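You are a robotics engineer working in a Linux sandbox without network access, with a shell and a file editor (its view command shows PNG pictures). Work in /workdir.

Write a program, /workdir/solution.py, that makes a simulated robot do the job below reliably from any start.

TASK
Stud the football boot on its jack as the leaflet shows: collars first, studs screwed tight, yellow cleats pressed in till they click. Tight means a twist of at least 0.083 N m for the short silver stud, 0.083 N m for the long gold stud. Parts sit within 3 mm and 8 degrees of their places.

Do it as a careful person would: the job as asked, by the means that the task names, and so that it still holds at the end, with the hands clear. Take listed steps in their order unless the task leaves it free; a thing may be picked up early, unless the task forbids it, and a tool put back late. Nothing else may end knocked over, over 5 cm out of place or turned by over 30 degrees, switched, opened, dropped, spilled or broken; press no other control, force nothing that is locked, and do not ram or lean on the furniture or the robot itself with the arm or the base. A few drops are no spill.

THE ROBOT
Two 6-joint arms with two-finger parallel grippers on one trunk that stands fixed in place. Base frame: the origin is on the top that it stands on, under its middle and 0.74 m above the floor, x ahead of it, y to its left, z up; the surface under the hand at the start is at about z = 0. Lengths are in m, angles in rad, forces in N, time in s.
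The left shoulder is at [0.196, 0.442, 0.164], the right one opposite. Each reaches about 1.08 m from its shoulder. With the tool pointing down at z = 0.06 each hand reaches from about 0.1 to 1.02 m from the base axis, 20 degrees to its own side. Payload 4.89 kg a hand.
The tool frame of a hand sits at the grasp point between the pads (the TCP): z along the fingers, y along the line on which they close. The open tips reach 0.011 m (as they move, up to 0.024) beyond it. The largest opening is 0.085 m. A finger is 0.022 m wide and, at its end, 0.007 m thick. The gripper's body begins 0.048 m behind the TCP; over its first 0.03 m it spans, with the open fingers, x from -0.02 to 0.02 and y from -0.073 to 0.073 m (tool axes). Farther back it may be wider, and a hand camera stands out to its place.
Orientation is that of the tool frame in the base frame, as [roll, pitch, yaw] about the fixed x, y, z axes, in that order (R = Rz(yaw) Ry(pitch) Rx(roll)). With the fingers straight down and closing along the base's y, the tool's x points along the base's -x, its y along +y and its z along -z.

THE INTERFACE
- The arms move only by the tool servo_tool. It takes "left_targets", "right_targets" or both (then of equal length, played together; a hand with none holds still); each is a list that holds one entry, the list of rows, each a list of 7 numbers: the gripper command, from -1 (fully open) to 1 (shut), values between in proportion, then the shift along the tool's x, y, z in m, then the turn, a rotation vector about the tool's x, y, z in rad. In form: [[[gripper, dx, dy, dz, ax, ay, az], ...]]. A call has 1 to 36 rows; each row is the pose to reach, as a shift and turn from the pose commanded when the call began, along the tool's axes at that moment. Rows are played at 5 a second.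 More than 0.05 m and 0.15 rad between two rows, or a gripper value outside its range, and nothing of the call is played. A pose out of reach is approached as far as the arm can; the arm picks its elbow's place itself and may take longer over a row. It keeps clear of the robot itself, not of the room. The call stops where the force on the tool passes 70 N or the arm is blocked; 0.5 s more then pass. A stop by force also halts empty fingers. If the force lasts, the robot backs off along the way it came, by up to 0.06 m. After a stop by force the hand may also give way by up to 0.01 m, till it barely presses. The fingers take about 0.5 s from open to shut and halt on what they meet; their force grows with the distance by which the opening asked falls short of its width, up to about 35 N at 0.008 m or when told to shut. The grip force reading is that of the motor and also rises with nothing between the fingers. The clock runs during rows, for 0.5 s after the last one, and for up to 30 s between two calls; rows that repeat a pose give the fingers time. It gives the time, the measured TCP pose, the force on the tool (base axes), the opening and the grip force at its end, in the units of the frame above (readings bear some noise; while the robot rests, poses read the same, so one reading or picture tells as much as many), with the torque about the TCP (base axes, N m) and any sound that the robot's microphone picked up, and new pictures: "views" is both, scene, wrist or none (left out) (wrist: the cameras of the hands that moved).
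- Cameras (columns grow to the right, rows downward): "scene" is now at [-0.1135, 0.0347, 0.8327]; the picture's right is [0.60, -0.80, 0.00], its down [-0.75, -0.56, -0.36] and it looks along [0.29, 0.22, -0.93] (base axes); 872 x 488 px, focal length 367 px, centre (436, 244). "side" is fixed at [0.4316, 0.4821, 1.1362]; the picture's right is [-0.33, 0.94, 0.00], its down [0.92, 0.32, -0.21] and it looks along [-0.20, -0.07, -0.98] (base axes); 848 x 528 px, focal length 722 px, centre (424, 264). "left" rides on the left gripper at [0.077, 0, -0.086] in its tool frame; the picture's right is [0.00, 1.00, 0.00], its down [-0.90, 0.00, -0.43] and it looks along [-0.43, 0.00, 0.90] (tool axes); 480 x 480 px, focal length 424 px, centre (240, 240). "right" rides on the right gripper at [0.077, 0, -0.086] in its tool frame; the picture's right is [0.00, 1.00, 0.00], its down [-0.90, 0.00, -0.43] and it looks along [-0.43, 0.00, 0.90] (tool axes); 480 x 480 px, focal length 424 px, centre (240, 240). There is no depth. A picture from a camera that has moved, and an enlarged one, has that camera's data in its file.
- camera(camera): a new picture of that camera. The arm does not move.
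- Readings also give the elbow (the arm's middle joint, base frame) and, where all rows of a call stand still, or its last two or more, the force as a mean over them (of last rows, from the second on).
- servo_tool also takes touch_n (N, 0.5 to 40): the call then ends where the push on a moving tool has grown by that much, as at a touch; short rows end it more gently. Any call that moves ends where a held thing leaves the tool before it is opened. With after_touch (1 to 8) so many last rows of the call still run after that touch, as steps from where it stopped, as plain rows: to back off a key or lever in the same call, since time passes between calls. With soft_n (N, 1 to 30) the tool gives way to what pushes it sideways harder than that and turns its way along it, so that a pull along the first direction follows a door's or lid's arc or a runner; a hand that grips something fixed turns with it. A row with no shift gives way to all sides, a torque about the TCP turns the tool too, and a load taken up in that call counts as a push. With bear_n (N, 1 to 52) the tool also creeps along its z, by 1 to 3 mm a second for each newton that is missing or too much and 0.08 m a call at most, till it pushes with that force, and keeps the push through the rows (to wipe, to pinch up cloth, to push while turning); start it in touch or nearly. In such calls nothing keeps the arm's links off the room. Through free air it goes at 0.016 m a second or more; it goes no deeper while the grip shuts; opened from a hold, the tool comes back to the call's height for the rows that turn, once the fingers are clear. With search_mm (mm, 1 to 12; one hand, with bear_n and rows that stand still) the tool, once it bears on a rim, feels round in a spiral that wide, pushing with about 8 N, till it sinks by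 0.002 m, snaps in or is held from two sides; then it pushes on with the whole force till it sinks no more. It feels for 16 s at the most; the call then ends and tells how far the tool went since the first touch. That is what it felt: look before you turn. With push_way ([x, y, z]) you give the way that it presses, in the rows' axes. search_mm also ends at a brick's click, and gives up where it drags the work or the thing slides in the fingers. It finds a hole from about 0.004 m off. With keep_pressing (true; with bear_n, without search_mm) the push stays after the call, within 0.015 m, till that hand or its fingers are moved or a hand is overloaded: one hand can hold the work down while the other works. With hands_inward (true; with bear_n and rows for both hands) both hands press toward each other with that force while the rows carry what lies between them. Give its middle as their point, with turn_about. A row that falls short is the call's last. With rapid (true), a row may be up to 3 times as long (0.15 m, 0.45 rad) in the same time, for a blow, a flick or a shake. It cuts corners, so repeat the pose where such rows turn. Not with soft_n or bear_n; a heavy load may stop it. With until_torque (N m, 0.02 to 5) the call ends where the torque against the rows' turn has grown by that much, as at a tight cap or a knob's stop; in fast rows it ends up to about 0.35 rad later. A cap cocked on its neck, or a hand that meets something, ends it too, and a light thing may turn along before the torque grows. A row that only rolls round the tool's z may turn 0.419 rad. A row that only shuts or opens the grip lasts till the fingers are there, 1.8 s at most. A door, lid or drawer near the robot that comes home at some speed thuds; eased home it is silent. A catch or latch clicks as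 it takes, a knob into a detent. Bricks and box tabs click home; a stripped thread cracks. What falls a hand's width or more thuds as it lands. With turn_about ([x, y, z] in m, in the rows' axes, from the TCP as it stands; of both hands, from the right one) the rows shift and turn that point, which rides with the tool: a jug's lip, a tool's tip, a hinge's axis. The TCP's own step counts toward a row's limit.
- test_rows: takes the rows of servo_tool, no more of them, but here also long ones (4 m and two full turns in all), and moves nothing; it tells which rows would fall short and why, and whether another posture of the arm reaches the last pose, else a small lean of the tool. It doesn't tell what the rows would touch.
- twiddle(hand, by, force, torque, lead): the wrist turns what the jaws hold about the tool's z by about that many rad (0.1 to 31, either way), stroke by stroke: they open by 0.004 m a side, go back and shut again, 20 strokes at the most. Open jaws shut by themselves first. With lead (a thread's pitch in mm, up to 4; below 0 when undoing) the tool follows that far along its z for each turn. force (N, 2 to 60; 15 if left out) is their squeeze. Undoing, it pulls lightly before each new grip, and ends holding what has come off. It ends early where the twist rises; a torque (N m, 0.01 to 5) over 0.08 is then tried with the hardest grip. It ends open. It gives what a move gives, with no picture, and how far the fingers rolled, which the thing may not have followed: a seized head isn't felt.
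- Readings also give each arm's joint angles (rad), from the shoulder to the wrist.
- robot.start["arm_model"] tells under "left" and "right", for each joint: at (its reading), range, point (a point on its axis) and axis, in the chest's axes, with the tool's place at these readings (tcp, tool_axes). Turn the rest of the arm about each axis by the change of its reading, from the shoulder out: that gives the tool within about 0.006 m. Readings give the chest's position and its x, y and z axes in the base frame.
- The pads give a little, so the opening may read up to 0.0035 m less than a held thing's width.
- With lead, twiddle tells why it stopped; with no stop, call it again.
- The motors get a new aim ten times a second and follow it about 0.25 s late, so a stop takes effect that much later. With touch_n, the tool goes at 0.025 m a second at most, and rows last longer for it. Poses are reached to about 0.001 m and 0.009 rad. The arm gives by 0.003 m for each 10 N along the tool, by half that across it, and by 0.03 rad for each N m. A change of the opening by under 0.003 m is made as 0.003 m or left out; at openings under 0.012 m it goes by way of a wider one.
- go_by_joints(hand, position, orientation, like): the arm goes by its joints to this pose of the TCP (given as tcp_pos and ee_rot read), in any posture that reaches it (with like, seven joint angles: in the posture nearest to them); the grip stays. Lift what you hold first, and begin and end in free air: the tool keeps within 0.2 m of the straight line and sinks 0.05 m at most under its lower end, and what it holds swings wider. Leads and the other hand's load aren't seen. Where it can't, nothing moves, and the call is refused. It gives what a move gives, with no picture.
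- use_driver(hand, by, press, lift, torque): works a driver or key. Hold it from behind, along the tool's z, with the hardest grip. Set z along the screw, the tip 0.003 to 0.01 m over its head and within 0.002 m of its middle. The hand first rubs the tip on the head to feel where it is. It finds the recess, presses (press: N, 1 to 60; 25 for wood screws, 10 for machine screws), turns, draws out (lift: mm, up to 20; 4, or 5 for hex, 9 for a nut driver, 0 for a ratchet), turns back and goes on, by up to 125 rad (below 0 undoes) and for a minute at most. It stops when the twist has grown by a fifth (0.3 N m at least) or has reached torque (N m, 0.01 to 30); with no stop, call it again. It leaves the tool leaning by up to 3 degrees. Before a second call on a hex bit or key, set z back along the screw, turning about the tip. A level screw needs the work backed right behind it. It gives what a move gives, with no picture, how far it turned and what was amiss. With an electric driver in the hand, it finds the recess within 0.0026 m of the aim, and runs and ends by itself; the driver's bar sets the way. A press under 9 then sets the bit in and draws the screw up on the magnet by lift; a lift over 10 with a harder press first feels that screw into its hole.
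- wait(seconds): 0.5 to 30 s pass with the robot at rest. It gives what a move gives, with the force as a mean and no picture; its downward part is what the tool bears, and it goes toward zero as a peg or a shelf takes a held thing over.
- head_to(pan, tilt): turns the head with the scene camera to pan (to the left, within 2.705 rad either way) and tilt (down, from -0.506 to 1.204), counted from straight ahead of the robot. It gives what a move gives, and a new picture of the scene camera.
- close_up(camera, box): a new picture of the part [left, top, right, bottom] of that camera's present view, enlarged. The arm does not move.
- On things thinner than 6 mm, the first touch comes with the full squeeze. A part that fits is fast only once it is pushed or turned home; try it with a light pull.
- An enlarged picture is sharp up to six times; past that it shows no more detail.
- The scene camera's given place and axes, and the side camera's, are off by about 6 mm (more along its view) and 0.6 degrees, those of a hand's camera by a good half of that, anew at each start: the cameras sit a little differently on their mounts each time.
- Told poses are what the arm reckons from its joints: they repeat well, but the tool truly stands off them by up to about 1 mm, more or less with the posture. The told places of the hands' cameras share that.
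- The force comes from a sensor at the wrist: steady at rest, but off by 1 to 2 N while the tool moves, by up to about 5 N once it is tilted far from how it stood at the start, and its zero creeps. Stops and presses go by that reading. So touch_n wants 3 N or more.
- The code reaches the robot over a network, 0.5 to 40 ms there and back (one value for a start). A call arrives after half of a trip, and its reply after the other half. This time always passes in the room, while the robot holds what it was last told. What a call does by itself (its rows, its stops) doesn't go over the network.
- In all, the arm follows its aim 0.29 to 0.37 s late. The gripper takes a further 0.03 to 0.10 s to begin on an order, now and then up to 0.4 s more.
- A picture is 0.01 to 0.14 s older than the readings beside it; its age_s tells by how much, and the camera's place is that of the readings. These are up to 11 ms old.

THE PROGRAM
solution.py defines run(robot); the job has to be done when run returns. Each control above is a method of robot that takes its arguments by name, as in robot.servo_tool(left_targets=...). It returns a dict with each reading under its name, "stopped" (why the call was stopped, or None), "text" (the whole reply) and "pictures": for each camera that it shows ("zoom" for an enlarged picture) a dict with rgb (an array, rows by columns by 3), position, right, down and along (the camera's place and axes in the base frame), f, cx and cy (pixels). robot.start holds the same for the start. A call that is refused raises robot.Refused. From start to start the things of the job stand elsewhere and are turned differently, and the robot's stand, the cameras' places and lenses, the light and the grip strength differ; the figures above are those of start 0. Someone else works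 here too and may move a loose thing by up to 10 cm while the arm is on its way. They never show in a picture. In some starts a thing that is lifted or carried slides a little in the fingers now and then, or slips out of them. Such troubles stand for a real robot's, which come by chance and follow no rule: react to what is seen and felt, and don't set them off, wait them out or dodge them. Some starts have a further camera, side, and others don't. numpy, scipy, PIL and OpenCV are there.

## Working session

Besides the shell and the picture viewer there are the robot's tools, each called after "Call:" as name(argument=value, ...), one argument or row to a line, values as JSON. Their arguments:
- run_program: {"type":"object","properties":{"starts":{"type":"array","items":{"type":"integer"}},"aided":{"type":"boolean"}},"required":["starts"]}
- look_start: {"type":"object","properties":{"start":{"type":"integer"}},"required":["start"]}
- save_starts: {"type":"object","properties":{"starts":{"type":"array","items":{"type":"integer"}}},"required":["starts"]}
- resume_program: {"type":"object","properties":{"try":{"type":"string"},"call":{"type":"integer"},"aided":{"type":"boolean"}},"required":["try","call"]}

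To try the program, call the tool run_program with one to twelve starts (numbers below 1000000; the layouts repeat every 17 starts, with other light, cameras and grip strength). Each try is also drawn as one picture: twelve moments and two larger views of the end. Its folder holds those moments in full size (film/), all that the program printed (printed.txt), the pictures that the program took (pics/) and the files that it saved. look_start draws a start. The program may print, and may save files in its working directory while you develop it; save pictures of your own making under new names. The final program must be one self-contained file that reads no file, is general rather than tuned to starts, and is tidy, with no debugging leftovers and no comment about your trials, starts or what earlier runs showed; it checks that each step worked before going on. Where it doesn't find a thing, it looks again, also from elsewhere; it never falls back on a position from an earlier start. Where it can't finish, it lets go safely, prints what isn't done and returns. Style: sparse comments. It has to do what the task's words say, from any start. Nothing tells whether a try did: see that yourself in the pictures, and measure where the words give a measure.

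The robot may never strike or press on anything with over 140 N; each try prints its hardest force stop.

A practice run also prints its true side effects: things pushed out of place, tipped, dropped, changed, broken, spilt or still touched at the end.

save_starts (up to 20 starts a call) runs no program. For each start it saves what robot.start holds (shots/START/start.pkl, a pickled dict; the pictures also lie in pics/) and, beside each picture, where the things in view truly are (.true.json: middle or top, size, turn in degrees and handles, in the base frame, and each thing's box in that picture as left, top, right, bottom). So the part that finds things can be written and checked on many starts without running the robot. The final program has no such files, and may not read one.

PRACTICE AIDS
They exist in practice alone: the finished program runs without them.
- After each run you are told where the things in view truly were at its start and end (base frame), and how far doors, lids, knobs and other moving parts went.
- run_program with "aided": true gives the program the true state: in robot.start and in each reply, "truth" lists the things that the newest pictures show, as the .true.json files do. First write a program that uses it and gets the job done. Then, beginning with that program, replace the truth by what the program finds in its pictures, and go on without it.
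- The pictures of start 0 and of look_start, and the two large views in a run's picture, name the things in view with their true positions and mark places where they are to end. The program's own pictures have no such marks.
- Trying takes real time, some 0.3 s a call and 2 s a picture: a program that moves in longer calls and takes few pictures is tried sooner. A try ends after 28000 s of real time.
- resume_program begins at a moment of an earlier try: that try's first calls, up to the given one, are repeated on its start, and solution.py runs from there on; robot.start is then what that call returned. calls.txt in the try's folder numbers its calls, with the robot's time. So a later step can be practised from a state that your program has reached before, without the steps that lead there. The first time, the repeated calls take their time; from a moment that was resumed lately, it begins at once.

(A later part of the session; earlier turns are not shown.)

```bash
cd /workdir && cat lib/a_geom.py lib/b_view.py lib/c_parts.py
```

```text
"""Studs a football boot: collars, studs screwed tight, cleats pressed in."""
import itertools
from collections import namedtuple
from contextlib import suppress

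import cv2
import numpy as np
from scipy import fft, ndimage
from scipy.spatial import ConvexHull, QhullError, cKDTree
from scipy.spatial.transform import Rotation

MM = 0.001
DEG = np.pi / 180
X, Y, Z = np.eye(3)
norm = np.linalg.norm


class Trouble(Exception):
    """A step did not work out."""


# A picture that shows nothing usable ends in one of the numerical errors.
FAULTS = (Trouble, ArithmeticError, LookupError, ValueError, QhullError, cv2.error)


# ---------------------------------------------------------------- geometry

def turn(vector):
    return Rotation.from_rotvec(np.array(vector, float)).as_matrix()


def turn_of(R):
    return Rotation.from_matrix(R).as_rotvec()


def unit(v):
    return v / norm(v, axis=-1, keepdims=True)


def pose(p=(0, 0, 0), R=np.eye(3)):
    T = np.eye(4)
    T[:3, :3], T[:3, 3] = R, p
    return T


def inverse(T):
    return pose(-T[:3, :3].T @ T[:3, 3], T[:3, :3].T)


def apply(T, points):
    return points @ T[:3, :3].T + T[:3, 3]


def shifted(T, v):
    return pose(T[:3, 3] + v, T[:3, :3])


def between(A, B, t):
    w = turn_of(A[:3, :3].T @ B[:3, :3])
    return pose(A[:3, 3] + t * (B[:3, 3] - A[:3, 3]), A[:3, :3] @ turn(t * w))


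def gap(A, B):
    """Distance and angle between two poses."""
    cosine = ((A * B)[..., :3, :3].sum((-2, -1)) - 1) / 2
    return norm((A - B)[..., :3, 3], axis=-1), np.arccos(np.clip(cosine, -1, 1))


def down(yaw=0.0, tilt=0.0):
    """Tool pointing down; a positive tilt raises the side with the camera."""
    return turn(yaw * Z) @ np.diag([-1.0, 1, -1]) @ turn(tilt * Y)


def upright(T):
    """The nearest attitude with the tool straight down."""
    return turn(np.cross(T[:3, 2], -Z)) @ T[:3, :3]


def rolled(T, angles):
    return [T @ pose(R=turn(angle * Z)) for angle in angles]


# -------------------------------------------------------------- kinematics

SHOULDER = np.array([0.06, -0.42, 0.164])
UPPER, FORE, SIDE, WRIST, TOOL = 0.425, 0.392, 0.134, 0.1, 0.242
JOINT_LOW = np.array([-2.9, -1.6, 0.25, -1.1, 0.35, -3.0])
JOINT_HIGH = np.array([2.9, 1.9, 2.77, 4.7, 2.8, 3.0])
MIRROR = {'right': np.ones(4), 'left': np.array([1.0, -1, 1, 1])}


def mirrored(name, T):
    return T * np.outer(MIRROR[name], MIRROR[name])


def forward(name, q):
    """Tool poses and the chain of joint centres for joint angles (n, 6)."""
    a0, a1, a2, a3, a4, a5 = q.T[:, :, None]
    out = np.cos(a0) * X + np.sin(a0) * Y
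    side = np.cross(Z, out)

    def along(a):
        return np.sin(a) * out + np.cos(a) * Z

    elbow = SHOULDER + UPPER * along(a1)
    first = elbow + FORE * along(a1 + a2)
    v = along(a1 + a2 - a3 + np.pi / 2)
    second = first + SIDE * side
    third = second + WRIST * v
    z = np.sin(a4) * along(a1 + a2 - a3 + np.pi) + np.cos(a4) * side
    x = -v * np.cos(a5) - np.cross(z, v) * np.sin(a5)
    T = np.tile(np.eye(4), (len(q), 1, 1))
    T[:, :3] = np.stack([x, np.cross(z, x), z, third + TOOL * z], 2)
    chain = [SHOULDER + 0.136 * side, elbow + 0.136 * side, elbow, first, second, third, third + 0.1 * z]
    return mirrored(name, T), np.stack(chain, 1) * MIRROR[name][:3]


def joints(name, T):
    """Joint angles for tool poses (n, 4, 4), elbow up; NaN where out of reach."""
    T = mirrored(name, np.asarray(T))
    x, z = T[:, :3, 0], T[:, :3, 2]
    third = T[:, :3, 3] - TOOL * z - SHOULDER
    with np.errstate(invalid='ignore'):
        a0 = np.arctan2(third[:, 1], third[:, 0]) - np.arcsin(SIDE / norm(third[:, :2], axis=1))
        out = np.cos(a0)[:, None] * X + np.sin(a0)[:, None] * Y
        a4 = np.arccos((z * np.cross(Z, out)).sum(1))
        pitch = np.arctan2((z * out).sum(1), z[:, 2]) % (2 * np.pi) - np.pi / 2
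        v = np.sin(pitch)[:, None] * out + np.cos(pitch)[:, None] * Z
        s, t = ((third - WRIST * v) * out).sum(1), (third - WRIST * v)[:, 2]
        a2 = np.arccos((s * s + t * t - UPPER ** 2 - FORE ** 2) / (2 * UPPER * FORE))
    a1 = np.arctan2(s, t) - np.arctan2(FORE * np.sin(a2), UPPER + FORE * np.cos(a2))
    a5 = np.arctan2(-(x * np.cross(z, v)).sum(1), -(x * v).sum(1))
    return np.stack([a0, a1, a2, a1 + a2 - pitch + np.pi / 2, a4, a5], 1)


def joint_room(q):
    """Distance to the nearest joint limit; negative where out of reach."""
    return np.nan_to_num(np.minimum(q - JOINT_LOW, JOINT_HIGH - q).min(1), nan=-1.0)


# ---------------------------------------------------------------- pictures

class View:
    """A picture, the pose of its camera (x right, y down, z along) and the blocks that hide things from it."""

    def __init__(self, rgb, T, f, centre, screens=()):
        self.rgb, self.T, self.f, self.centre, self.screens = rgb, T, f, np.array(centre, float), list(screens)
        self.eye = T[:3, 3]
        self._slopes = None

    def depth(self, points):
        return (points - self.eye) @ self.T[:3, 2]

    def project(self, points):
        local = (points - self.eye) @ self.T[:3, :3]
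        return self.centre + self.f * local[..., :2] / np.maximum(local[..., 2:], MM)

    def ray(self, uv):
        flat = (np.asarray(uv, float) - self.centre) / self.f
        return flat @ self.T[:3, :2].T + self.T[:3, 2]

    def on_level(self, uv, z):
        ray = self.ray(uv)
        return self.eye + ray * (z - self.eye[2]) / ray[..., 2:]

    def sees(self, points, border=2, screens=()):
        uv = self.project(points)
        seen = ((uv >= border) & (uv < np.array(self.rgb.shape[1::-1]) - 1 - border)).all(-1)
        points = points + 2 * MM * unit(self.eye - points)
        for block in (*self.screens, *screens):
            if seen.any():
                seen[seen] = ~block.hides(points[seen], self.eye)
        return seen

    def colours(self, points):
        return sample(self.rgb, self.project(points)).astype(float)

    def around(self, point, radius, pixel):
        """The part of the picture round a point, rescaled to so many metres a pixel there."""
        f = self.depth(point) / pixel
        k, half = f / self.f, int(radius / pixel)
        shift = half - k * self.project(point)
        rgb = cv2.GaussianBlur(self.rgb, (0, 0), 0.4 / k) if k < 0.9 else self.rgb
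        rgb = cv2.warpAffine(rgb, np.c_[k * np.eye(2), shift], (2 * half, 2 * half),
                             flags=cv2.INTER_CUBIC, borderMode=cv2.BORDER_REPLICATE)
        return View(rgb, self.T, f, k * self.centre + shift, self.screens)

    def slopes(self):
        if self._slopes is None:
            self._slopes = gradients(self.rgb)
        return self._slopes


def tones(rgb, blur=1.0):
    """Log brightness, redness and yellowness."""
    mix = np.float32([[0.3, 0.5, 0.2], [0.7, -0.7, 0], [0.3, 0.3, -0.6]])
    return np.log(cv2.GaussianBlur(rgb.astype(np.float32), (0, 0), blur) + 20) @ mix.T


def gradients(rgb):
    image = tones(rgb)
    return [cv2.Sobel(image, -1, *d, scale=1 / 8) for d in ((1, 0), (0, 1))]


def sample(image, uv):
    uv = np.asarray(uv, np.float32)
    grid = uv.reshape(-1, uv.shape[-2] if uv.ndim > 2 else 1, 2)
    values = cv2.remap(image, grid, None, cv2.INTER_LINEAR, borderMode=cv2.BORDER_REPLICATE)
    return values.reshape(uv.shape[:-1] + image.shape[2:])


def edge_strength(across, along, signed):
    """0 to 1: how clearly the gradients show an edge that runs the expected way."""
    a, b = (across ** 2).sum(-1), (along ** 2).sum(-1)
    size = np.sqrt(a) * (a / (a + 3 * b + 1e-9))
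    if signed:
        size = size * (across[..., 0] > 0)
    return size / (size + 0.015)


# ------------------------------------------------------------------ shapes

def ring(radius, z, n=24):
    a = np.arange(n) * 2 * np.pi / n
    return np.c_[radius * np.cos(a), radius * np.sin(a), np.full(n, z)]


def oblong(length, width, z):
    return np.array([(i * length / 2, j * width / 2, z) for i, j in ((1, 1), (-1, 1), (-1, -1), (1, -1))])


def dots(a, b, step):
    n = max(1, round(norm(b - a) / step))
    return [np.r_[a + (b - a) * (i + 0.5) / n, unit(b - a)] for i in range(n)]


class Outline:
    """Lines (corners in mm) seen from above; a signed one is darker on its left."""

    def __init__(self, lines, step=0.7, signed=True, closed=True):
        rows = np.array([d for line in lines for a, b in zip(line, [*line[1:], *line[:closed]])
                         for d in dots(np.array(a, float), np.array(b, float), step)])
        self.points, self.tangents, self.signed = rows[:, :3] * MM, rows[:, 3:], signed

    def edges(self, eye):
        return self.points, self.tangents


class Solid:
    """A union of convex pieces (corners in mm), with further rims drawn on its faces."""
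    signed = False

    def __init__(self, pieces, rims=(), step=0.7):
        hulls = [ConvexHull(np.vstack(piece)) for piece in pieces]
        self.planes = [np.unique(h.equations.round(5), axis=0) * [1, 1, 1, MM] for h in hulls]
        self.corners = np.vstack([h.points[h.vertices] for h in hulls]) * MM
        rows = []
        for hull in hulls:
            for i, j in zip(np.repeat(range(hull.nsimplex), 3), hull.neighbors.ravel()):
                n, m = hull.equations[[i, j], :3]
                if i < j and n @ m < 0.9999:
                    a, b = hull.points[np.intersect1d(*hull.simplices[[i, j]])]
                    rows += [np.r_[d, n, m, n @ m < 0.92] for d in dots(a, b, step)]
        for rim, n in rims:
            rows += [np.r_[d, n, n, 1] for a, b in zip(rim, np.roll(rim, 1, 0)) for d in dots(a, b, step)]
        rows = np.array(rows)
        self.points, self.tangents = rows[:, :3] * MM, rows[:, 3:6]
        self.normals, self.sharp = rows[:, 6:12].reshape(-1, 2, 3), rows[:, 12] > 0

    def hides(self, points, eye):
        hidden = np.zeros(len(points), bool)
        for planes in self.planes:
            start = points @ planes[:, :3].T + planes[:, 3] + 0.05 * MM
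            rate = (eye - points) @ planes[:, :3].T + 1e-12
            t = -start / rate
            hidden |= np.where(rate < 0, t, 0).max(1).clip(0) < np.where(rate > 0, t, 1).min(1)
        return hidden

    def edges(self, eye):
        facing = (np.einsum('nkc,nc->nk', self.normals, eye - self.points) > 0).sum(1)
        chosen = np.flatnonzero((facing == 1) | (facing == 2) & self.sharp)
        chosen = chosen[~self.hides(self.points[chosen], eye)]
        return self.points[chosen], self.tangents[chosen]


def drawn(shape, T, view):
    """The shape's visible edge points: in space, in the picture, their normals there and weights."""
    points, tangents = shape.edges(apply(inverse(T), view.eye))
    points, tangents = apply(T, points), tangents @ T[:3, :3].T
    uv = view.project(points)
    run = view.project(points + MM * tangents) - uv
    seen = view.sees(points)
    normal = unit(run[seen] + 1e-9) @ np.array([[0, 1], [-1, 0]])
    return points[seen], uv[seen], normal, norm(run[seen], axis=1) * view.depth(points[seen]) / view.f / MM


def profile(view, uv, normal, offsets, signed):
    spots = uv[:, None] + offsets[:, None] * normal[:, None]
    du, dv = (sample(s, spots) for s in view.slopes())
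    nu, nv = normal.T[:, :, None, None]
    return edge_strength(du * nu + dv * nv, dv * nu - du * nv, signed)


def match(shape, T, view):
    """0 to 1: how much of the shape's outline the picture shows at this pose."""
    _, uv, normal, weight = drawn(shape, T, view)
    if len(uv) < 8:
        return 0.0
    return np.average(profile(view, uv, normal, np.array([-0.5, 0.5]), shape.signed).max(1), weights=weight)


def evidence(shape, T, view):
    """Like match, but counts for more the longer the outline that it explains."""
    return (match(shape, T, view) - 0.4) * drawn(shape, T, view)[3].sum()


def refine(sights, T, spread, axes=np.eye(3), reaches=(4, 3, 2, 2)):
    """Moves a pose till the edges of each (shape, view) lie on those in the picture.

    spread: how far the pose may be off, along and about the given axes."""
    spread, moved = np.maximum(spread, 1e-9), np.zeros(6)
    for reach in reaches:
        offsets, rows = np.arange(-reach, reach + 0.1, 0.5), []
        for shape, view in sights:
            points, uv, normal, weight = drawn(shape, T, view)
            if len(uv) < 4:
                continue
            strength = profile(view, uv, normal, offsets, shape.signed)
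            k = (strength * (1 - 0.25 * (offsets / reach) ** 2))[:, 1:-1].argmax(1) + 1
            raw = strength / (1 - strength)
            low, peak, high = (raw[np.arange(len(k)), k + d] for d in (-1, 0, 1))
            found = offsets[k] + np.clip(0.25 * (high - low) / np.maximum(2 * peak - low - high, 1e-6), -0.5, 0.5)
            pull = np.c_[normal, -(normal * (uv - view.centre)).sum(1) / view.f] @ view.T[:3, :3].T @ axes
            pull *= view.f / view.depth(points)[:, None]
            rows.append(np.c_[pull, np.cross((points - T[:3, 3]) @ axes, pull), found,
                              weight * (peak / (1 + peak)) ** 2])
        if not rows:
            break
        rows = np.vstack(rows)
        J, found, step = rows[:, :6] * spread, rows[:, 6], np.zeros(6)
        for _ in range(4):
            weight = rows[:, 7] / (1 + ((found - J @ step) / (0.3 * reach)) ** 2)
            step = np.linalg.solve(J.T * weight @ J + np.eye(6), J.T * weight @ found - moved)
        moved += step
        step = step * spread
        T = pose(T[:3, 3] + axes @ step[:3], turn(axes @ step[3:]) @ T[:3, :3])
    return T


def search(shape, poses, view, reach):
    """Tries each pose at all shifts of up to reach pixels; gives (score, pose, pixel shift), the best first."""
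    du, dv = view.slopes()
    ways = 24 if shape.signed else 12
    maps = []
    for a in np.arange(ways) * np.pi / 12:
        c, s = np.float32([np.cos(a), np.sin(a)])
        strength = edge_strength(du * c + dv * s, dv * c - du * s, shape.signed)
        maps.append(np.pad(cv2.GaussianBlur(strength, (0, 0), 0.8), reach))
    windows = np.lib.stride_tricks.sliding_window_view(np.array(maps), (2 * reach + 1,) * 2, (1, 2))
    results, unscreened = [], View(view.rgb, view.T, view.f, view.centre)
    for T in poses:
        _, uv, normal, weight = drawn(shape, T, unscreened)
        if len(uv) < 8:
            continue
        way = np.rint(np.arctan2(normal[:, 1], normal[:, 0]) * 12 / np.pi).astype(int) % ways
        u, v = np.rint(uv).astype(int).T
        score = np.tensordot(np.float32(weight), windows[way, v, u], 1) - 0.25 * weight.sum()
        best = np.unravel_index(score.argmax(), score.shape)
        results.append((float(score[best]), T, np.array(best[::-1]) - reach))
    return sorted(results, key=lambda r: -r[0])


def slid(T, view, shift):
    """The pose moved on its level so that it shifts by so many pixels in the picture."""
    return pose(view.on_level(view.project(T[:3, 3]) + shift, T[2, 3]), T[:3, :3])


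def locate(shape, poses, view, reach, spread):
    """The best fit within reach of any of these poses, as (match, pose)."""
    near = view.around(poses[0][:3, 3], 0.024 + reach, 0.3 * MM)
    starts = []
    for _, T, shift in search(shape, poses, near, int(reach / (0.3 * MM))):
        if len(starts) < 2 or len(starts) < 4 and all(gap(T, P)[1] > 0.5 for P in starts):
            starts.append(slid(T, near, shift))
    if not starts:
        return 0.0, poses[0]
    fits = [refine([(shape, near)], T, spread, reaches=(3, 2, 6, 4, 3, 2)) for T in starts]
    T = max(fits, key=lambda fit: evidence(shape, fit, near))
    T = refine([(shape, view.around(T[:3, 3], 0.024, 0.15 * MM))], T, np.multiply(spread, 0.5), reaches=(3, 2, 2))
    return match(shape, T, near), T


# ------------------------------------------------------------------- parts
# Each part's frame has z up as it sits on the boot, and its origin on the face it sits on.

class Kind:
    """rests: its attitudes on a flat top; stages: the leans by which it is turned the right way up;
    jaws: the lines on which it is held true; core: the stretch of its axis for the pads to cover;
    depth: how far it reaches into or over its seat."""

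    def __init__(self, name, count, shape, rests, stages, jaws, core, depth):
        self.name, self.count, self.shape, self.core, self.depth = name, count, shape, np.array(core) * MM, depth * MM
        self.stages = [turn(lean * DEG * X) for lean in stages]
        self.rests = [turn(yaw * DEG * Z) @ turn(tilt * DEG) for tilt, step in rests for yaw in range(0, 360, step)]
        self.jaws = ring(1, 0, jaws)
        self.spread = [2 * MM, 2 * MM, 0, *[0.2 * (len(stages) > 1)] * 2, 0.1]
        self.middle = (shape.corners.min(0) + shape.corners.max(0)) / 2

    def laid(self, R, point):
        """Its pose in this attitude on a top, with its middle over the point."""
        return pose(point - R @ self.middle * [1, 1, 0] - (self.shape.corners @ R[2]).min() * Z, R)


def stud(name, count, length, core):
    shape = Solid([[ring(7.5, 0, 6), ring(7.5, length, 6)],
                   [ring(6.2, length), ring(5.4, length + 2.3), ring(1.9, length + 3.4)],
                   [ring(2.3, 0, 16), ring(2.3, -9.1, 16), ring(1.5, -10.6, 16)]])
    return Kind(name, count, shape, [(90 * X, 8), (0 * X, 70), (180 * X, 70)], [90], 12, core, 10.6)


SILVER = stud('short silver stud', 4, 8, (5.5, 7.5))
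GOLD = stud('long gold stud', 2, 13, (8, 12))
CLEAT = Kind('yellow cleat', 2, Solid([[oblong(20, 8.5, 0), oblong(19.4, 7.4, 8), oblong(14, 3, 12)],
                                       [oblong(12, 3.8, 0), oblong(12, 3.8, -3.9), oblong(9.6, 2.1, -5.7)]]),
             [(90 * X, 8), (90 * Y, 10), (0 * X, 16), (180 * X, 16)], [90], 4, (7, 8), 5.7)
COLLAR = Kind('red collar', 6, Solid([[ring(9.8, 0), ring(8.15, 7)]], rims=[(ring(5, 7), Z), (ring(5, 0), -Z)]),
              [(0 * X, 360), (180 * X, 360), (30 * X, 20), (103 * X, 12)], [30, 103], 24, (4.5, 7), 4.1)
KINDS, STUDS = (COLLAR, SILVER, GOLD, CLEAT), (SILVER, GOLD)


class Part:
    def __init__(self, kind, T, seat=None):
        self.kind, self.T, self.seat = kind, T, seat

    def middle(self):
        return apply(self.T, self.kind.middle)

    def stages(self):
        return [R for R in self.kind.stages if R[2, 2] > self.T[2, 2] + 0.3]

    def twins(self):
        """Its poses that look the same, where it stands on its head."""
        step = {COLLAR: 30, CLEAT: 180}.get(self.kind, 60) if self.T[2, 2] < -0.9 else 180
        return rolled(self.T, np.arange(0, 180, step) * DEG)

    def block(self):
        return Block(self.kind.shape.corners, self.T)

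    def outline(self, view):
        """The points on the edges of its body that a picture should show; none if most are hidden."""
        points = self.kind.shape.edges(apply(inverse(self.T), view.eye))[0]
        points = apply(self.T, points[points[:, 2] > -0.1 * MM])
        seen = view.sees(points)
        return points[seen & (seen.mean() > 0.5)]

    def shows(self, view):
        """Whether a picture has the part's outline and colour at its pose."""
        view, shape, centre = view.around(self.middle(), 0.02, 0.3 * MM), self.kind.shape, apply(self.T, 4 * MM * Z)
        points = self.outline(view)
        if not len(points):
            return False
        colours = sample(tones(view.rgb), view.project(centre + 0.75 * (points - centre)))
        red, (pale, yellow) = np.median(colours[:, 1]), np.quantile(colours[:, 2], (0.3, 0.8))
        plain = (pale if abs(self.T[2, 2]) < 0.5 else yellow) < 0.2
        least, coloured = {COLLAR: (0.72, red > 0.15),
                           CLEAT: (0.7, yellow > 0.05 and red < 0.22),
                           GOLD: (0.66, yellow > 0.2 and red < 0.25),
                           SILVER: (0.53, plain and red < 0.12)}[self.kind]
        fit = match(shape, self.T, view)
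        beside = np.mean([match(shape, shifted(self.T, step), view) for step in ring(1.5 * MM, 0, 5)])
        self.stat = (fit, fit - beside, red, yellow, pale)  # DEV
        return coloured and fit > max(least, min(beside + 0.09, 0.88))

    def like_stud(self, view):
        """Whether a picture shows what tells a loose stud from a bolt, a peg or a knot in the wood."""
        if self.T[2, 2] < -0.9:
            near = view.around(self.middle(), 0.02, 0.3 * MM)
            fit, askew = (match(self.kind.shape, T, near) for T in rolled(self.T, [0, 30 * DEG]))
            if fit + 2 * (fit - askew) > 0.81:
                return True
        return (self.cornered if self.T[2, 2] > 0.9 else self.threaded)(view)

    def cornered(self, view):
        """Whether a picture shows the six corners round the dome."""
        top = self.kind.shape.corners[norm(self.kind.shape.corners[:, :2], axis=1) > 7 * MM, 2].max()
        grey = np.log(view.colours(apply(self.T, ring(6.9 * MM, top, 72))) + 20).mean(1).reshape(6, 12)
        flats = grey[:, 5:8].mean(1)
        return abs(np.median(grey[:, [11, 0, 1]].mean(1) - (flats + np.roll(flats, 1)) / 2)) > 0.28

    def threaded(self, view):
        """Whether a picture shows ribs all along the shank, and not beside it."""
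        axis = self.T[:3, 2]
        side = unit(np.cross(axis, view.eye - self.T[:3, 3]))
        along, ribs = np.arange(-9, -1.25, 0.1)[:, None] * axis + 2 * np.cross(side, axis), []
        for offset in (0, -5, 5):
            points = self.T[:3, 3] + (along + (offset + np.linspace(-1.2, 1.2, 5))[:, None, None] * side) * MM
            grey = np.log(view.colours(points).mean(-1) + 20)
            fine = ndimage.gaussian_filter1d(grey, 1) - ndimage.gaussian_filter1d(grey, 4)
            ribs.append(abs(np.diff(fine))[:, :76].reshape(5, 4, 19).mean((0, 2)).min())
        return ribs[0] > 0.006 + 1.3 * min(ribs[1:])


def sight(kind, poses, view, reach, seat=None):
    """The part as it fits best within reach of these poses, or else as it may lean on something."""
    quality, T = locate(kind.shape, poses, view, reach, kind.spread)
    if seat is None and quality > 0.5 and abs(T[2, 2]) < 0.6 and not Part(kind, T).shows(view):
        poses = [T, *[pose(T[:3, 3], turn(lean) @ T[:3, :3]) for lean in ring(0.3, 0, 6)]]
        T = locate(kind.shape, poses, view, 0.003, [2 * MM, 2 * MM, 0, 0.1, 0.1, 0.1])[1]
    return Part(kind, T, seat)
```

```bash
cd /workdir && cat lib/h_bench.py lib/i_plans.py lib/j_moves.py
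```

```text
# ------------------------------------------------------------------- bench

HOLE = Outline([ring(2.8, 0)], 0.4)
SLOT = Outline([oblong(13, 5, 0)], 0.4)
BORE = Outline([ring(2.65, INSERT_TOP - SOLE)], 0.4)


class Seat:
    """A place for a part, and the mark that shows where it is."""

    def __init__(self, fixture, point, kinds, mark, below=None):
        self.T, self.kinds, self.mark, self.below = fixture @ pose(np.array(point) * MM), kinds, mark, below
        self.yaws = np.arange(0, 360, 180 if CLEAT in kinds else 15) * DEG
        self.fast, self.turned = False, 0.0

    def poses(self):
        return rolled(self.T, self.yaws)


class Bench:
    """What is known of the things on the bench."""

    def __init__(self, holder, tray, boot):
        self.holder, self.tray, self.boot = holder, tray, boot
        self.parts, self.others, self.skirts, self.blanks = [], [], [], []
        plate, pegs, last = holder_blocks(holder), tray_blocks(tray), boot_blocks(boot)
        self.fixtures, self.upper = [*plate, *pegs, *last], last[:4]
        self.tops = [*plate, pegs[0], *pegs[1::2], last[-2], *self.upper]
        self.inserts = [Block(drum(4.6, 0, 4.1) + np.array(p) * MM, boot) for p in FRONT + HEEL]
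        self.stands = ([Seat(holder, p, (SILVER, GOLD), HOLE) for p in HOLES]
                       + [Seat(holder, p, (CLEAT,), SLOT) for p in HOLDER_SLOTS])
        collars = [Seat(boot, p, (COLLAR,), BORE) for p in FRONT + HEEL]
        studs = [Seat(boot, p + 7 * Z, (SILVER if p in FRONT else GOLD,), BORE, below)
                 for p, below in zip(FRONT + HEEL, collars)]
        self.seats = collars + studs + [Seat(boot, p, (CLEAT,), SLOT) for p in SOLE_SLOTS]

    def screens(self, *without):
        return [*TRUNK, *self.fixtures, *self.inserts, *self.others,
                *[part.block() for part in self.parts if part not in without]]

    def blocks(self, *without):
        return self.screens(*without) + self.skirts

    def add(self, part):
        self.parts.append(part)
        rest = [skirt.points[norm((skirt.points - part.middle())[:, :2], axis=1) > 0.02] for skirt in self.skirts]
        self.skirts = [Heap(points, 2 * MM) for points in rest if len(points) > 8]

    def below(self, points):
        """The points let down on the top under each."""
        levels = np.zeros(points.shape[:-1])
        for top in self.tops:
            z, near = top.high[2], ((points > top.low) & (points < top.high))[..., :2].all(-1)
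            over = np.array(near & (points[..., 2] > z - 0.02))
            over[over] = top.distance(points[over] * [1, 1, 0] + (z - MM) * Z) < 0
            levels = np.where(over, np.maximum(levels, z), levels)
        return points * [1, 1, 0] + levels[..., None] * Z

    def free_points(self, part):
        """Points on and round the holder where a part can be laid."""
        grid = np.r_[-0.2, -0.15, -0.065:0.07:0.043, 0.15, 0.2]
        points = self.below(apply(self.holder, np.array([(x, y, 0.02) for x in grid for y in grid])))
        balls = np.c_[points + 0.03 * Z, np.full(len(points), 0.026)][:, None].repeat(PAD_BALLS + 1, 1)
        free = (room(self.blocks(part), balls)[0] > 0) & (points[:, 0] > 0.12) & (points[:, 2] < 0.02)
        return [p for p in points[free] if all(norm(seat.T[:3, 3] - p) > 0.015 for seat in self.stands)]

    def on(self, seat):
        return next((part for part in self.parts if part.seat is seat), None)

    def vacant(self, seat, without=None):
        return all(part is without or part.seat is not None and part.seat is not seat
                   or norm(part.middle() - seat.T[:3, 3]) > 0.022 for part in self.parts)

    def missing(self):
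        return [kind for kind in KINDS if sum(part.kind is kind for part in self.parts) < kind.count]

    def spots(self, views):
        """Places that may hold a part, as (likelihood, point, kinds)."""
        found = []
        sole = np.r_[np.min([b.low for b in self.upper], 0), np.max([b.high for b in self.upper], 0)]
        for grid, screens in ((ground(*BENCH, 1.25 * MM, 0.02), self.others + self.upper),
                              (ground(sole[[0, 3]], sole[[1, 4]], 1.25 * MM, SOLE * MM), [])):
            grid = np.float32(self.below(grid) + 6 * MM * Z)
            signs = mosaic(views, grid, part_signs, screens)
            for part in self.parts:
                signs *= (norm((grid - part.middle())[..., :2], axis=-1, keepdims=True) / 0.014).clip(0, 1) ** 2
            for sign, kinds, usual in zip(signs.transpose(2, 0, 1), ((SILVER, GOLD), (GOLD, CLEAT), (COLLAR,)),
                                          (0.08, 0.15, 0.3)):
                peaks = (sign == ndimage.maximum_filter(sign, 11)) & (sign > 0.2 * usual)
                points, likelihood = grid[peaks].astype(float), sign[peaks] / usual
                for skirt in self.skirts:
                    likelihood[skirt.distance(points) < 0] *= 0.6
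                if kinds[0] is not COLLAR:
                    likelihood *= np.where(points[:, 2] > 0.01, 0.55, 1)
                    likelihood /= np.maximum(norm(points - self.holder[:3, 3], axis=1) / 0.35, 1) ** 2
                found += [(s, p, kinds) for s, p in zip(likelihood, points) if screens or p[2] > 0.1]
        return found

    def identify(self, view, spot):
        """The part, not yet known, that a picture shows at a spot, if any."""
        fits, near = [], view.around(spot, 0.035, 0.3 * MM)
        for kind in KINDS:
            seats = [seat for seat in self.stands + self.seats
                     if kind in seat.kinds and kind is not COLLAR and norm(seat.T[:3, 3] - spot) < 0.02]
            for seat in (None, *seats):
                poses = [kind.laid(R, self.below(spot)) for R in kind.rests]
                if seat:
                    poses = [shifted(T, 3 * MM * Z * bool(seat.below)) for T in seat.poses()[:4]]
                part = sight(kind, poses, view, 0.002 if seat else 0.011, seat)
                afloat = not seat and part.T[2, 2] > 0.99 and any(norm((s.T - part.T)[:2, 3]) < 5 * MM for s in seats)
                beneath = self.on(seat.below) if seat and seat.below else None
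                known = any(norm((other.middle() - part.middle()) * [1, 1, 0.3]) < 6 * MM
                            for other in self.parts if other is not beneath)
                if not (afloat or known) and part.shows(view) and (seat or kind not in STUDS or part.like_stud(view)):
                    fits.append((evidence(kind.shape, part.T, near) * (1.2 if seat else 1), part))
        if not fits:
            return None
        part = max(fits, key=lambda fit: fit[0])[1]
        if part.seat is None:
            self.settle(part, view)
        return part

    def settle(self, part, view):
        """Moves a loose part along the line of sight to the top that it rests on."""
        kind, near, fits = part.kind, view.around(part.middle(), 0.024, 0.3 * MM), []
        lowest = apply(part.T, kind.shape.corners)[:, 2].min()
        for level in {0, *[round(top.high[2], 4) for top in self.tops]}:
            rise = (level - lowest) * (abs(level - lowest) > 1.5 * MM)
            T = shifted(part.T, view.on_level(view.project(part.middle()), part.middle()[2] + rise) - part.middle())
            if abs(self.below(apply(T, kind.middle))[2] - level) < MM:
                T = refine([(kind.shape, near)], T, [MM, MM, 0, 0, 0, 0]) if rise else T
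                fits.append((match(kind.shape, T, near), T))
        part.T = max(fits or [(0, part.T)], key=lambda fit: fit[0])[1]

    def floor(self, part):
        """The level that the fingertips have to stay above at a part."""
        lowest = part.T[2, 3] if part.seat else apply(part.T, part.kind.shape.corners)[:, 2].min()
        return max(lowest, self.below(part.middle())[2])


# ------------------------------------------------------------------ grasps

CLEAR, MARGIN, PLAY, STANDOFF = 1.3 * MM, 2.5 * MM, 8 * MM, 45 * MM
TILTS = np.arange(-50, 66, 5) * DEG
Goal = namedtuple('Goal', 'T floor seat cost', defaults=[0])
Plan = namedtuple('Plan', 'cost hand T grasp width')


def holds(part, floor, jaw, goal, tilts, offsets=(0,), core=None):
    """Tool poses in the part's frame, with the pads on its core and above the top both here and at its goal."""
    kind, span, found = part.kind, part.kind.shape.corners @ jaw, []
    if core is None:
        core = kind.core if part.T[2, 2] > -0.5 else kind.core.max() - kind.core
    centre, half, sideways = core.mean() * Z, np.ptp(core) / 2, (np.ptp(span) + PLAY) / 2 + 7 * MM
    centre = centre + jaw * ((span.min() + span.max()) / 2 - centre @ jaw)
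    depth, slide = (a.ravel() * MM for a in np.meshgrid(np.arange(0, 9, 0.25), np.arange(-10, 10.1, 0.5)))
    x, tipping = unit(np.cross(goal.T[2, :3], jaw) + 1e-9), part.T[2, :3] @ goal.T[2, :3] < 0.7
    drop = 1.5 * MM if not tipping else max(0.7 * kind.depth, 5 * MM) if goal.seat else 7 * MM
    for tilt in tilts:
        R = np.c_[x, jaw, np.cross(x, jaw)] @ turn(tilt * Y)
        if R[:, 2] @ part.T[2, :3] > -0.4 or tipping and goal.seat and tilt > 0.55:
            continue
        tips = centre + depth[:, None] * R[:, 2] + slide[:, None] * R[:, 0]
        here, there = (tips @ T[2, :3] + T[2, 3] - level - CLEAR - abs(T[2, :3] @ R[:, :2]) @ (11 * MM, sideways)
                       for T, level in ((part.T, floor), goal[:2]))
        cover = np.minimum(depth - half * abs(R[2, 2]), 11 * MM - abs(slide) - half * abs(R[2, 0]))
        cost = (2 * np.exp(-cover / (3 * MM)) + 0.2 * np.exp(-here.clip(0) / MM) + (there.clip(None, 0) / drop) ** 2
                + 30 * abs(slide) + 2 * tilt ** 2 * (not tipping))
        cost[(here < 0) | (there < -drop) | (cover < MM)] = np.inf
        for offset in offsets:
            best = (cost + 1000 * (abs(offset) - np.sign(offset) * slide).clip(0)).argmin()
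            if cost[best] < np.inf:
                found.append((cost[best], pose(tips[best] - tip_of(np.ptp(span)) * R[:, 2], R)))
    return found


def way_costs(name, tools, opening, blocks, margin=MARGIN):
    """How awkward it is to come in to each tool pose and to leave it; infinite where there is no room."""
    balls = gripper_balls(opening)
    balls[PAD_BALLS:, 3] += margin
    costs = np.where(joint_room(joints(name, tools)) > 0, 3 * (tools[:, 1, 3] * MIRROR[name][1] - 0.15).clip(0), np.inf)
    for up, out, weight in ((0, 0, 1), (0, STANDOFF, 0.2), (RISE, STANDOFF, 0.2), (0, 0.02, 0.1), (RISE, 0, 0.1)):
        left = np.flatnonzero(costs < np.inf)
        if left.size:
            poses = tools[left]
            poses[:, :3, 3] += up * Z - out * poses[:, :3, 2]
            least, crowding = arm_room(name, poses, balls, blocks)
            costs[left] += np.where(least > 0.7 * MM, weight * crowding, np.inf)
    return costs


def view_costs(tools, point, blocks):
    """A cost for each tool pose at whose approach the camera can't see the point."""
    eyes = np.array([(back(T, STANDOFF) @ MOUNT)[:3, 3] for T in tools])
    return 2.0 * np.any([block.hides(eyes, point) for block in blocks if block.high[2] > point[2] + 0.02], 0)


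def release_pose(goal, grasp, opening):
    """The tool's pose for a goal, raised as far as the fingertips need, and by how much."""
    tool = goal.T @ grasp
    lowest = (apply(tool, gripper_balls(opening)[:PAD_BALLS, :3])[:, 2]).min()
    lift = max(goal.floor + CLEAR - lowest, 0)
    return shifted(tool, lift * Z), lift


def any_ways(part):
    """Ever rougher ways to take a part that is only to be moved: with the pads' edge, askew, in a narrow gap."""
    start, edges = np.arctan2(part.T[1, 2], part.T[0, 2]), np.array([-8.5, -5, 5, 8.5]) * MM
    square, askew = ([part.T[:3, :3].T @ turn((start + yaw * DEG) * Z) @ turn(lean * DEG * Y)[:, 0]
                      for yaw in range(0, 360, step) for lean in (0, -10, 10)] for step in (90, 15))
    pads = ({}, dict(offsets=edges), dict(offsets=[0, *edges], core=np.array([2, 3]) * MM))
    ways = [{}, *[dict(jaws=jaws, **pad) for jaws in (square, askew) for pad in pads]]
    return ways + [dict(way, margin=margin) for margin in (0.5 * MM, -1.5 * MM) for way in ways[-3:]]


def probes(tool):
    """The pose, and poses beside it, first those toward and away from the camera."""
    across = unit(tool[:3, 1] * [1, 1, 0])
    steps = ((0, 0), (1, 0), (-1, 0), (0, 1), (0, -1), (2, 0), (-2, 0),
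             (1, 1), (-1, -1), (1, -1), (-1, 1), (3, 0), (-3, 0))
    return [shifted(tool, 1.3 * MM * (u * np.cross(Z, across) + v * across)) for u, v in steps]


# ------------------------------------------------------ moving and looking

SWEEPS = np.array([0.42, 0.16, -0.1, -0.36])


class Worker:
    """Both hands, and what they know of the bench."""

    def __init__(self, robot):
        self.hands, self.bench = [Hand(robot, name) for name in ('right', 'left')], None
        self.lost, self.stuck, self.shunned, self.trying = [], [], [], None
        self.troubles = self.vain_searches = self.relays = 0
        self.chance = np.random.default_rng(0)

    def other(self, hand):
        return self.hands[hand is self.hands[0]]

    def blocks(self, hand, *without):
        """What a hand has to keep clear of, with the other one parked."""
        if self.bench:
            known = self.bench.blocks(hand.part, *without)
        else:
            balls = arm_balls(hand.name, joints(hand.name, [hand.aim]), hand.balls())[0]
            wall = max(0.62, (balls[:, 0] + balls[:, 3]).max() + MM) / MM
            known = [*TRUNK, Block(box((100, 900), (-900, 900), (0, 270))),
                     Block(box((wall, 999), (-900, 900), (0, 1500)))]
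        return [TABLE, *known, *PARKED[self.other(hand).name]]

    def reach(self, hand, T, blocks):
        def way(A, B):
            return route(hand.name, A, B, hand.balls(), blocks)

        if poses := way(hand.aim, T):
            return hand.move(poses)
        for via in (PARK[hand.name], *[pose((0.36, T[1, 3], 0.4), down(yaw)) for yaw in (0, 1.5, -1.5, 3)]):
            if arm_room(hand.name, [via], hand.balls(), blocks)[0] > 0.02 and (
                    last := way(via, T)) and (first := way(hand.aim, via)):
                return hand.move(first + last)
        raise Trouble('no free way')

    def park(self, hand):
        other = self.other(hand)
        if gap(hand.aim, PARK[hand.name])[0] > 0.01:
            self.reach(hand, PARK[hand.name], self.blocks(hand) + idle_blocks(other.name, other.aim))

    def travel(self, hand, T, opening=None):
        self.park(self.other(hand))
        if opening is not None and abs(opening - hand.opening) > MM:
            hand.grip(opening)
        self.reach(hand, T, self.blocks(hand))

    def effort(self, hand, tools, haste=1.0):
        """A cost for each tool pose, for the way to it and for being like one that went wrong before."""
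        distance, angle = gap(hand.aim, np.array(tools))
        failures = [gap(T, np.array(tools)) for name, T in self.shunned if name == hand.name]
        return haste * (0.6 * distance + 0.12 * angle) + sum(2.0 * (d < 0.03) * (a < 0.3) for d, a in failures)

    def wide(self, hand):
        view, other = hand.look(), self.other(hand)
        view.screens += [*arm_blocks(hand.name, hand.aim), *arm_blocks(other.name, other.aim), *TRUNK]
        return view

    def sweep(self, ys, xs=(0.2, 0.39), neighbours=2):
        """Pictures from high over these strips of the bench, each with its neighbours from a step aside."""
        views = []
        for k, y in enumerate(ys):
            hand = self.hands[int(y > 0)]
            for x in xs[::(-1) ** k]:
                R = down(0, (22 if x < 0.3 else 7) * DEG)
                T = pose(np.array([x, y, 0.58]) - R @ MOUNT[:3, 3], R)
                self.travel(hand, T, OPEN)
                if hand.mount is MOUNT:
                    hand.calibrate()
                views.append(self.wide(hand))
                for step in (np.sign(0.3 - x) * X, -np.sign(y) * Y)[:neighbours]:
                    hand.go(shifted(T, 0.06 * step))
                    views.append(self.wide(hand))
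        return views

    def survey(self):
        """Finds the fixtures and whatever else stands on the bench, and gives the pictures."""
        self.park(self.hands[0])
        self.park(self.hands[1])
        views = self.sweep(SWEEPS + self.chance.uniform(-0.06, 0.06) * bool(self.troubles))
        fits = [find_fixture(views[::3], *shapes) for shapes in FIXTURES]
        note('fixtures', *[float(q) for q, _ in fits])
        if min(quality for quality, _ in fits) < 0.6:
            self.troubles += 5
            raise Trouble('the holder, the tray or the boot was not found')
        bench = Bench(*[T for _, T in fits])
        ys = [T[1, 3] for _, T in fits]
        if min(ys) - 0.24 < min(SWEEPS):
            views += self.sweep([min(ys) - 0.3])
        clouds = [relief(views[i], views[i + 1:i + 3]) for i in range(0, len(views), 3)]
        bench.others, bench.skirts = other_things(clouds, [*TRUNK, *bench.fixtures])
        bench.others += [fence(min(ys) - 0.42, -1), fence(max(ys) + 0.42, 1)]
        self.bench = bench
        return [view for i, view in enumerate(views) if i % 3 != 1]

    def overlook(self, point, distance=0.26):
        """Brings a camera to where it has a clear view of a point, and gives its hand."""
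        options, rim = [], point + ring(0.012, 0.003, 6)
        screens = [b for b in self.bench.screens() if b.high[2] > point[2] + 0.02]
        for hand in self.hands:
            poses = [hand.aim]
            for yaw, tilt, far in itertools.product(range(-135, 181, 45), (25, 8, -10, 45, 60), (0, 0.14)):
                R = down(yaw * DEG, tilt * DEG)
                poses.append(pose(point - R @ (MOUNT[:3, 3] + (distance + far) * MOUNT[:3, 2]), R))
            for T in itertools.compress(poses, arm_room(hand.name, poses, hand.balls(), self.blocks(hand))[0] > 0.02):
                camera = T @ MOUNT
                ray = point - camera[:3, 3]
                u, v, depth = ray @ camera[:3, :3]
                if 0.7 < depth / distance < 1.7 and abs(u) < 0.4 * depth and -0.4 < v / depth < 0.02:
                    hidden = np.any([b.hides(rim, camera[:3, 3]) for b in screens], 0).mean()
                    cost = 4 * hidden + (norm(ray[:2]) / ray[2]) ** 2 + 2 * depth + 0.1 * (T is not hand.aim)
                    options.append((cost + self.effort(hand, [T])[0], hand, T))
        if not options:
            raise Trouble('a place is out of sight')
        _, hand, T = min(options, key=lambda option: option[0])
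        if T is not hand.aim:
            self.travel(hand, T)
        return hand

    def inspect(self, spot):
        hand = self.overlook(spot)
        view = hand.zoom(spot, 0.035)
        view.screens += self.bench.screens()
        part = self.bench.identify(view, spot)
        if part and part.kind in self.bench.missing():
            self.bench.add(part)
            note('found', part.kind.name[:7], part.middle() / MM, 'lean', np.arccos(part.T[2, 2].clip(-1, 1)) / DEG, bool(part.seat))
        else:
            self.bench.blanks.append(spot)

    def hunt(self, views, most):
        """Inspects the likeliest spots in these pictures till no part is missing."""
        bench = self.bench
        spots = bench.spots(views)
        for _ in range(most):
            here = self.hands[0].aim if gap(self.hands[0].aim, PARK['right'])[0] > 0.01 else self.hands[1].aim
            spots = [(s, p, kinds) for s, p, kinds in spots if set(kinds) & set(bench.missing())
                     and all(norm((part.middle() - p)[:2]) > 0.01 for part in bench.parts)]
            if not spots:
                break
            spot = max(spots, key=lambda s: min(s[0], 0.9) * 0.5 ** sum(norm(b - s[1]) < 0.01 for b in bench.blanks)
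                       / (1 + norm((s[1] - here[:3, 3])[:2])))[1]
            spots = [s for s in spots if norm(s[1] - spot) > 0.008]
            try:
                self.inspect(spot)
            except Trouble:
                bench.blanks.append(spot)
```

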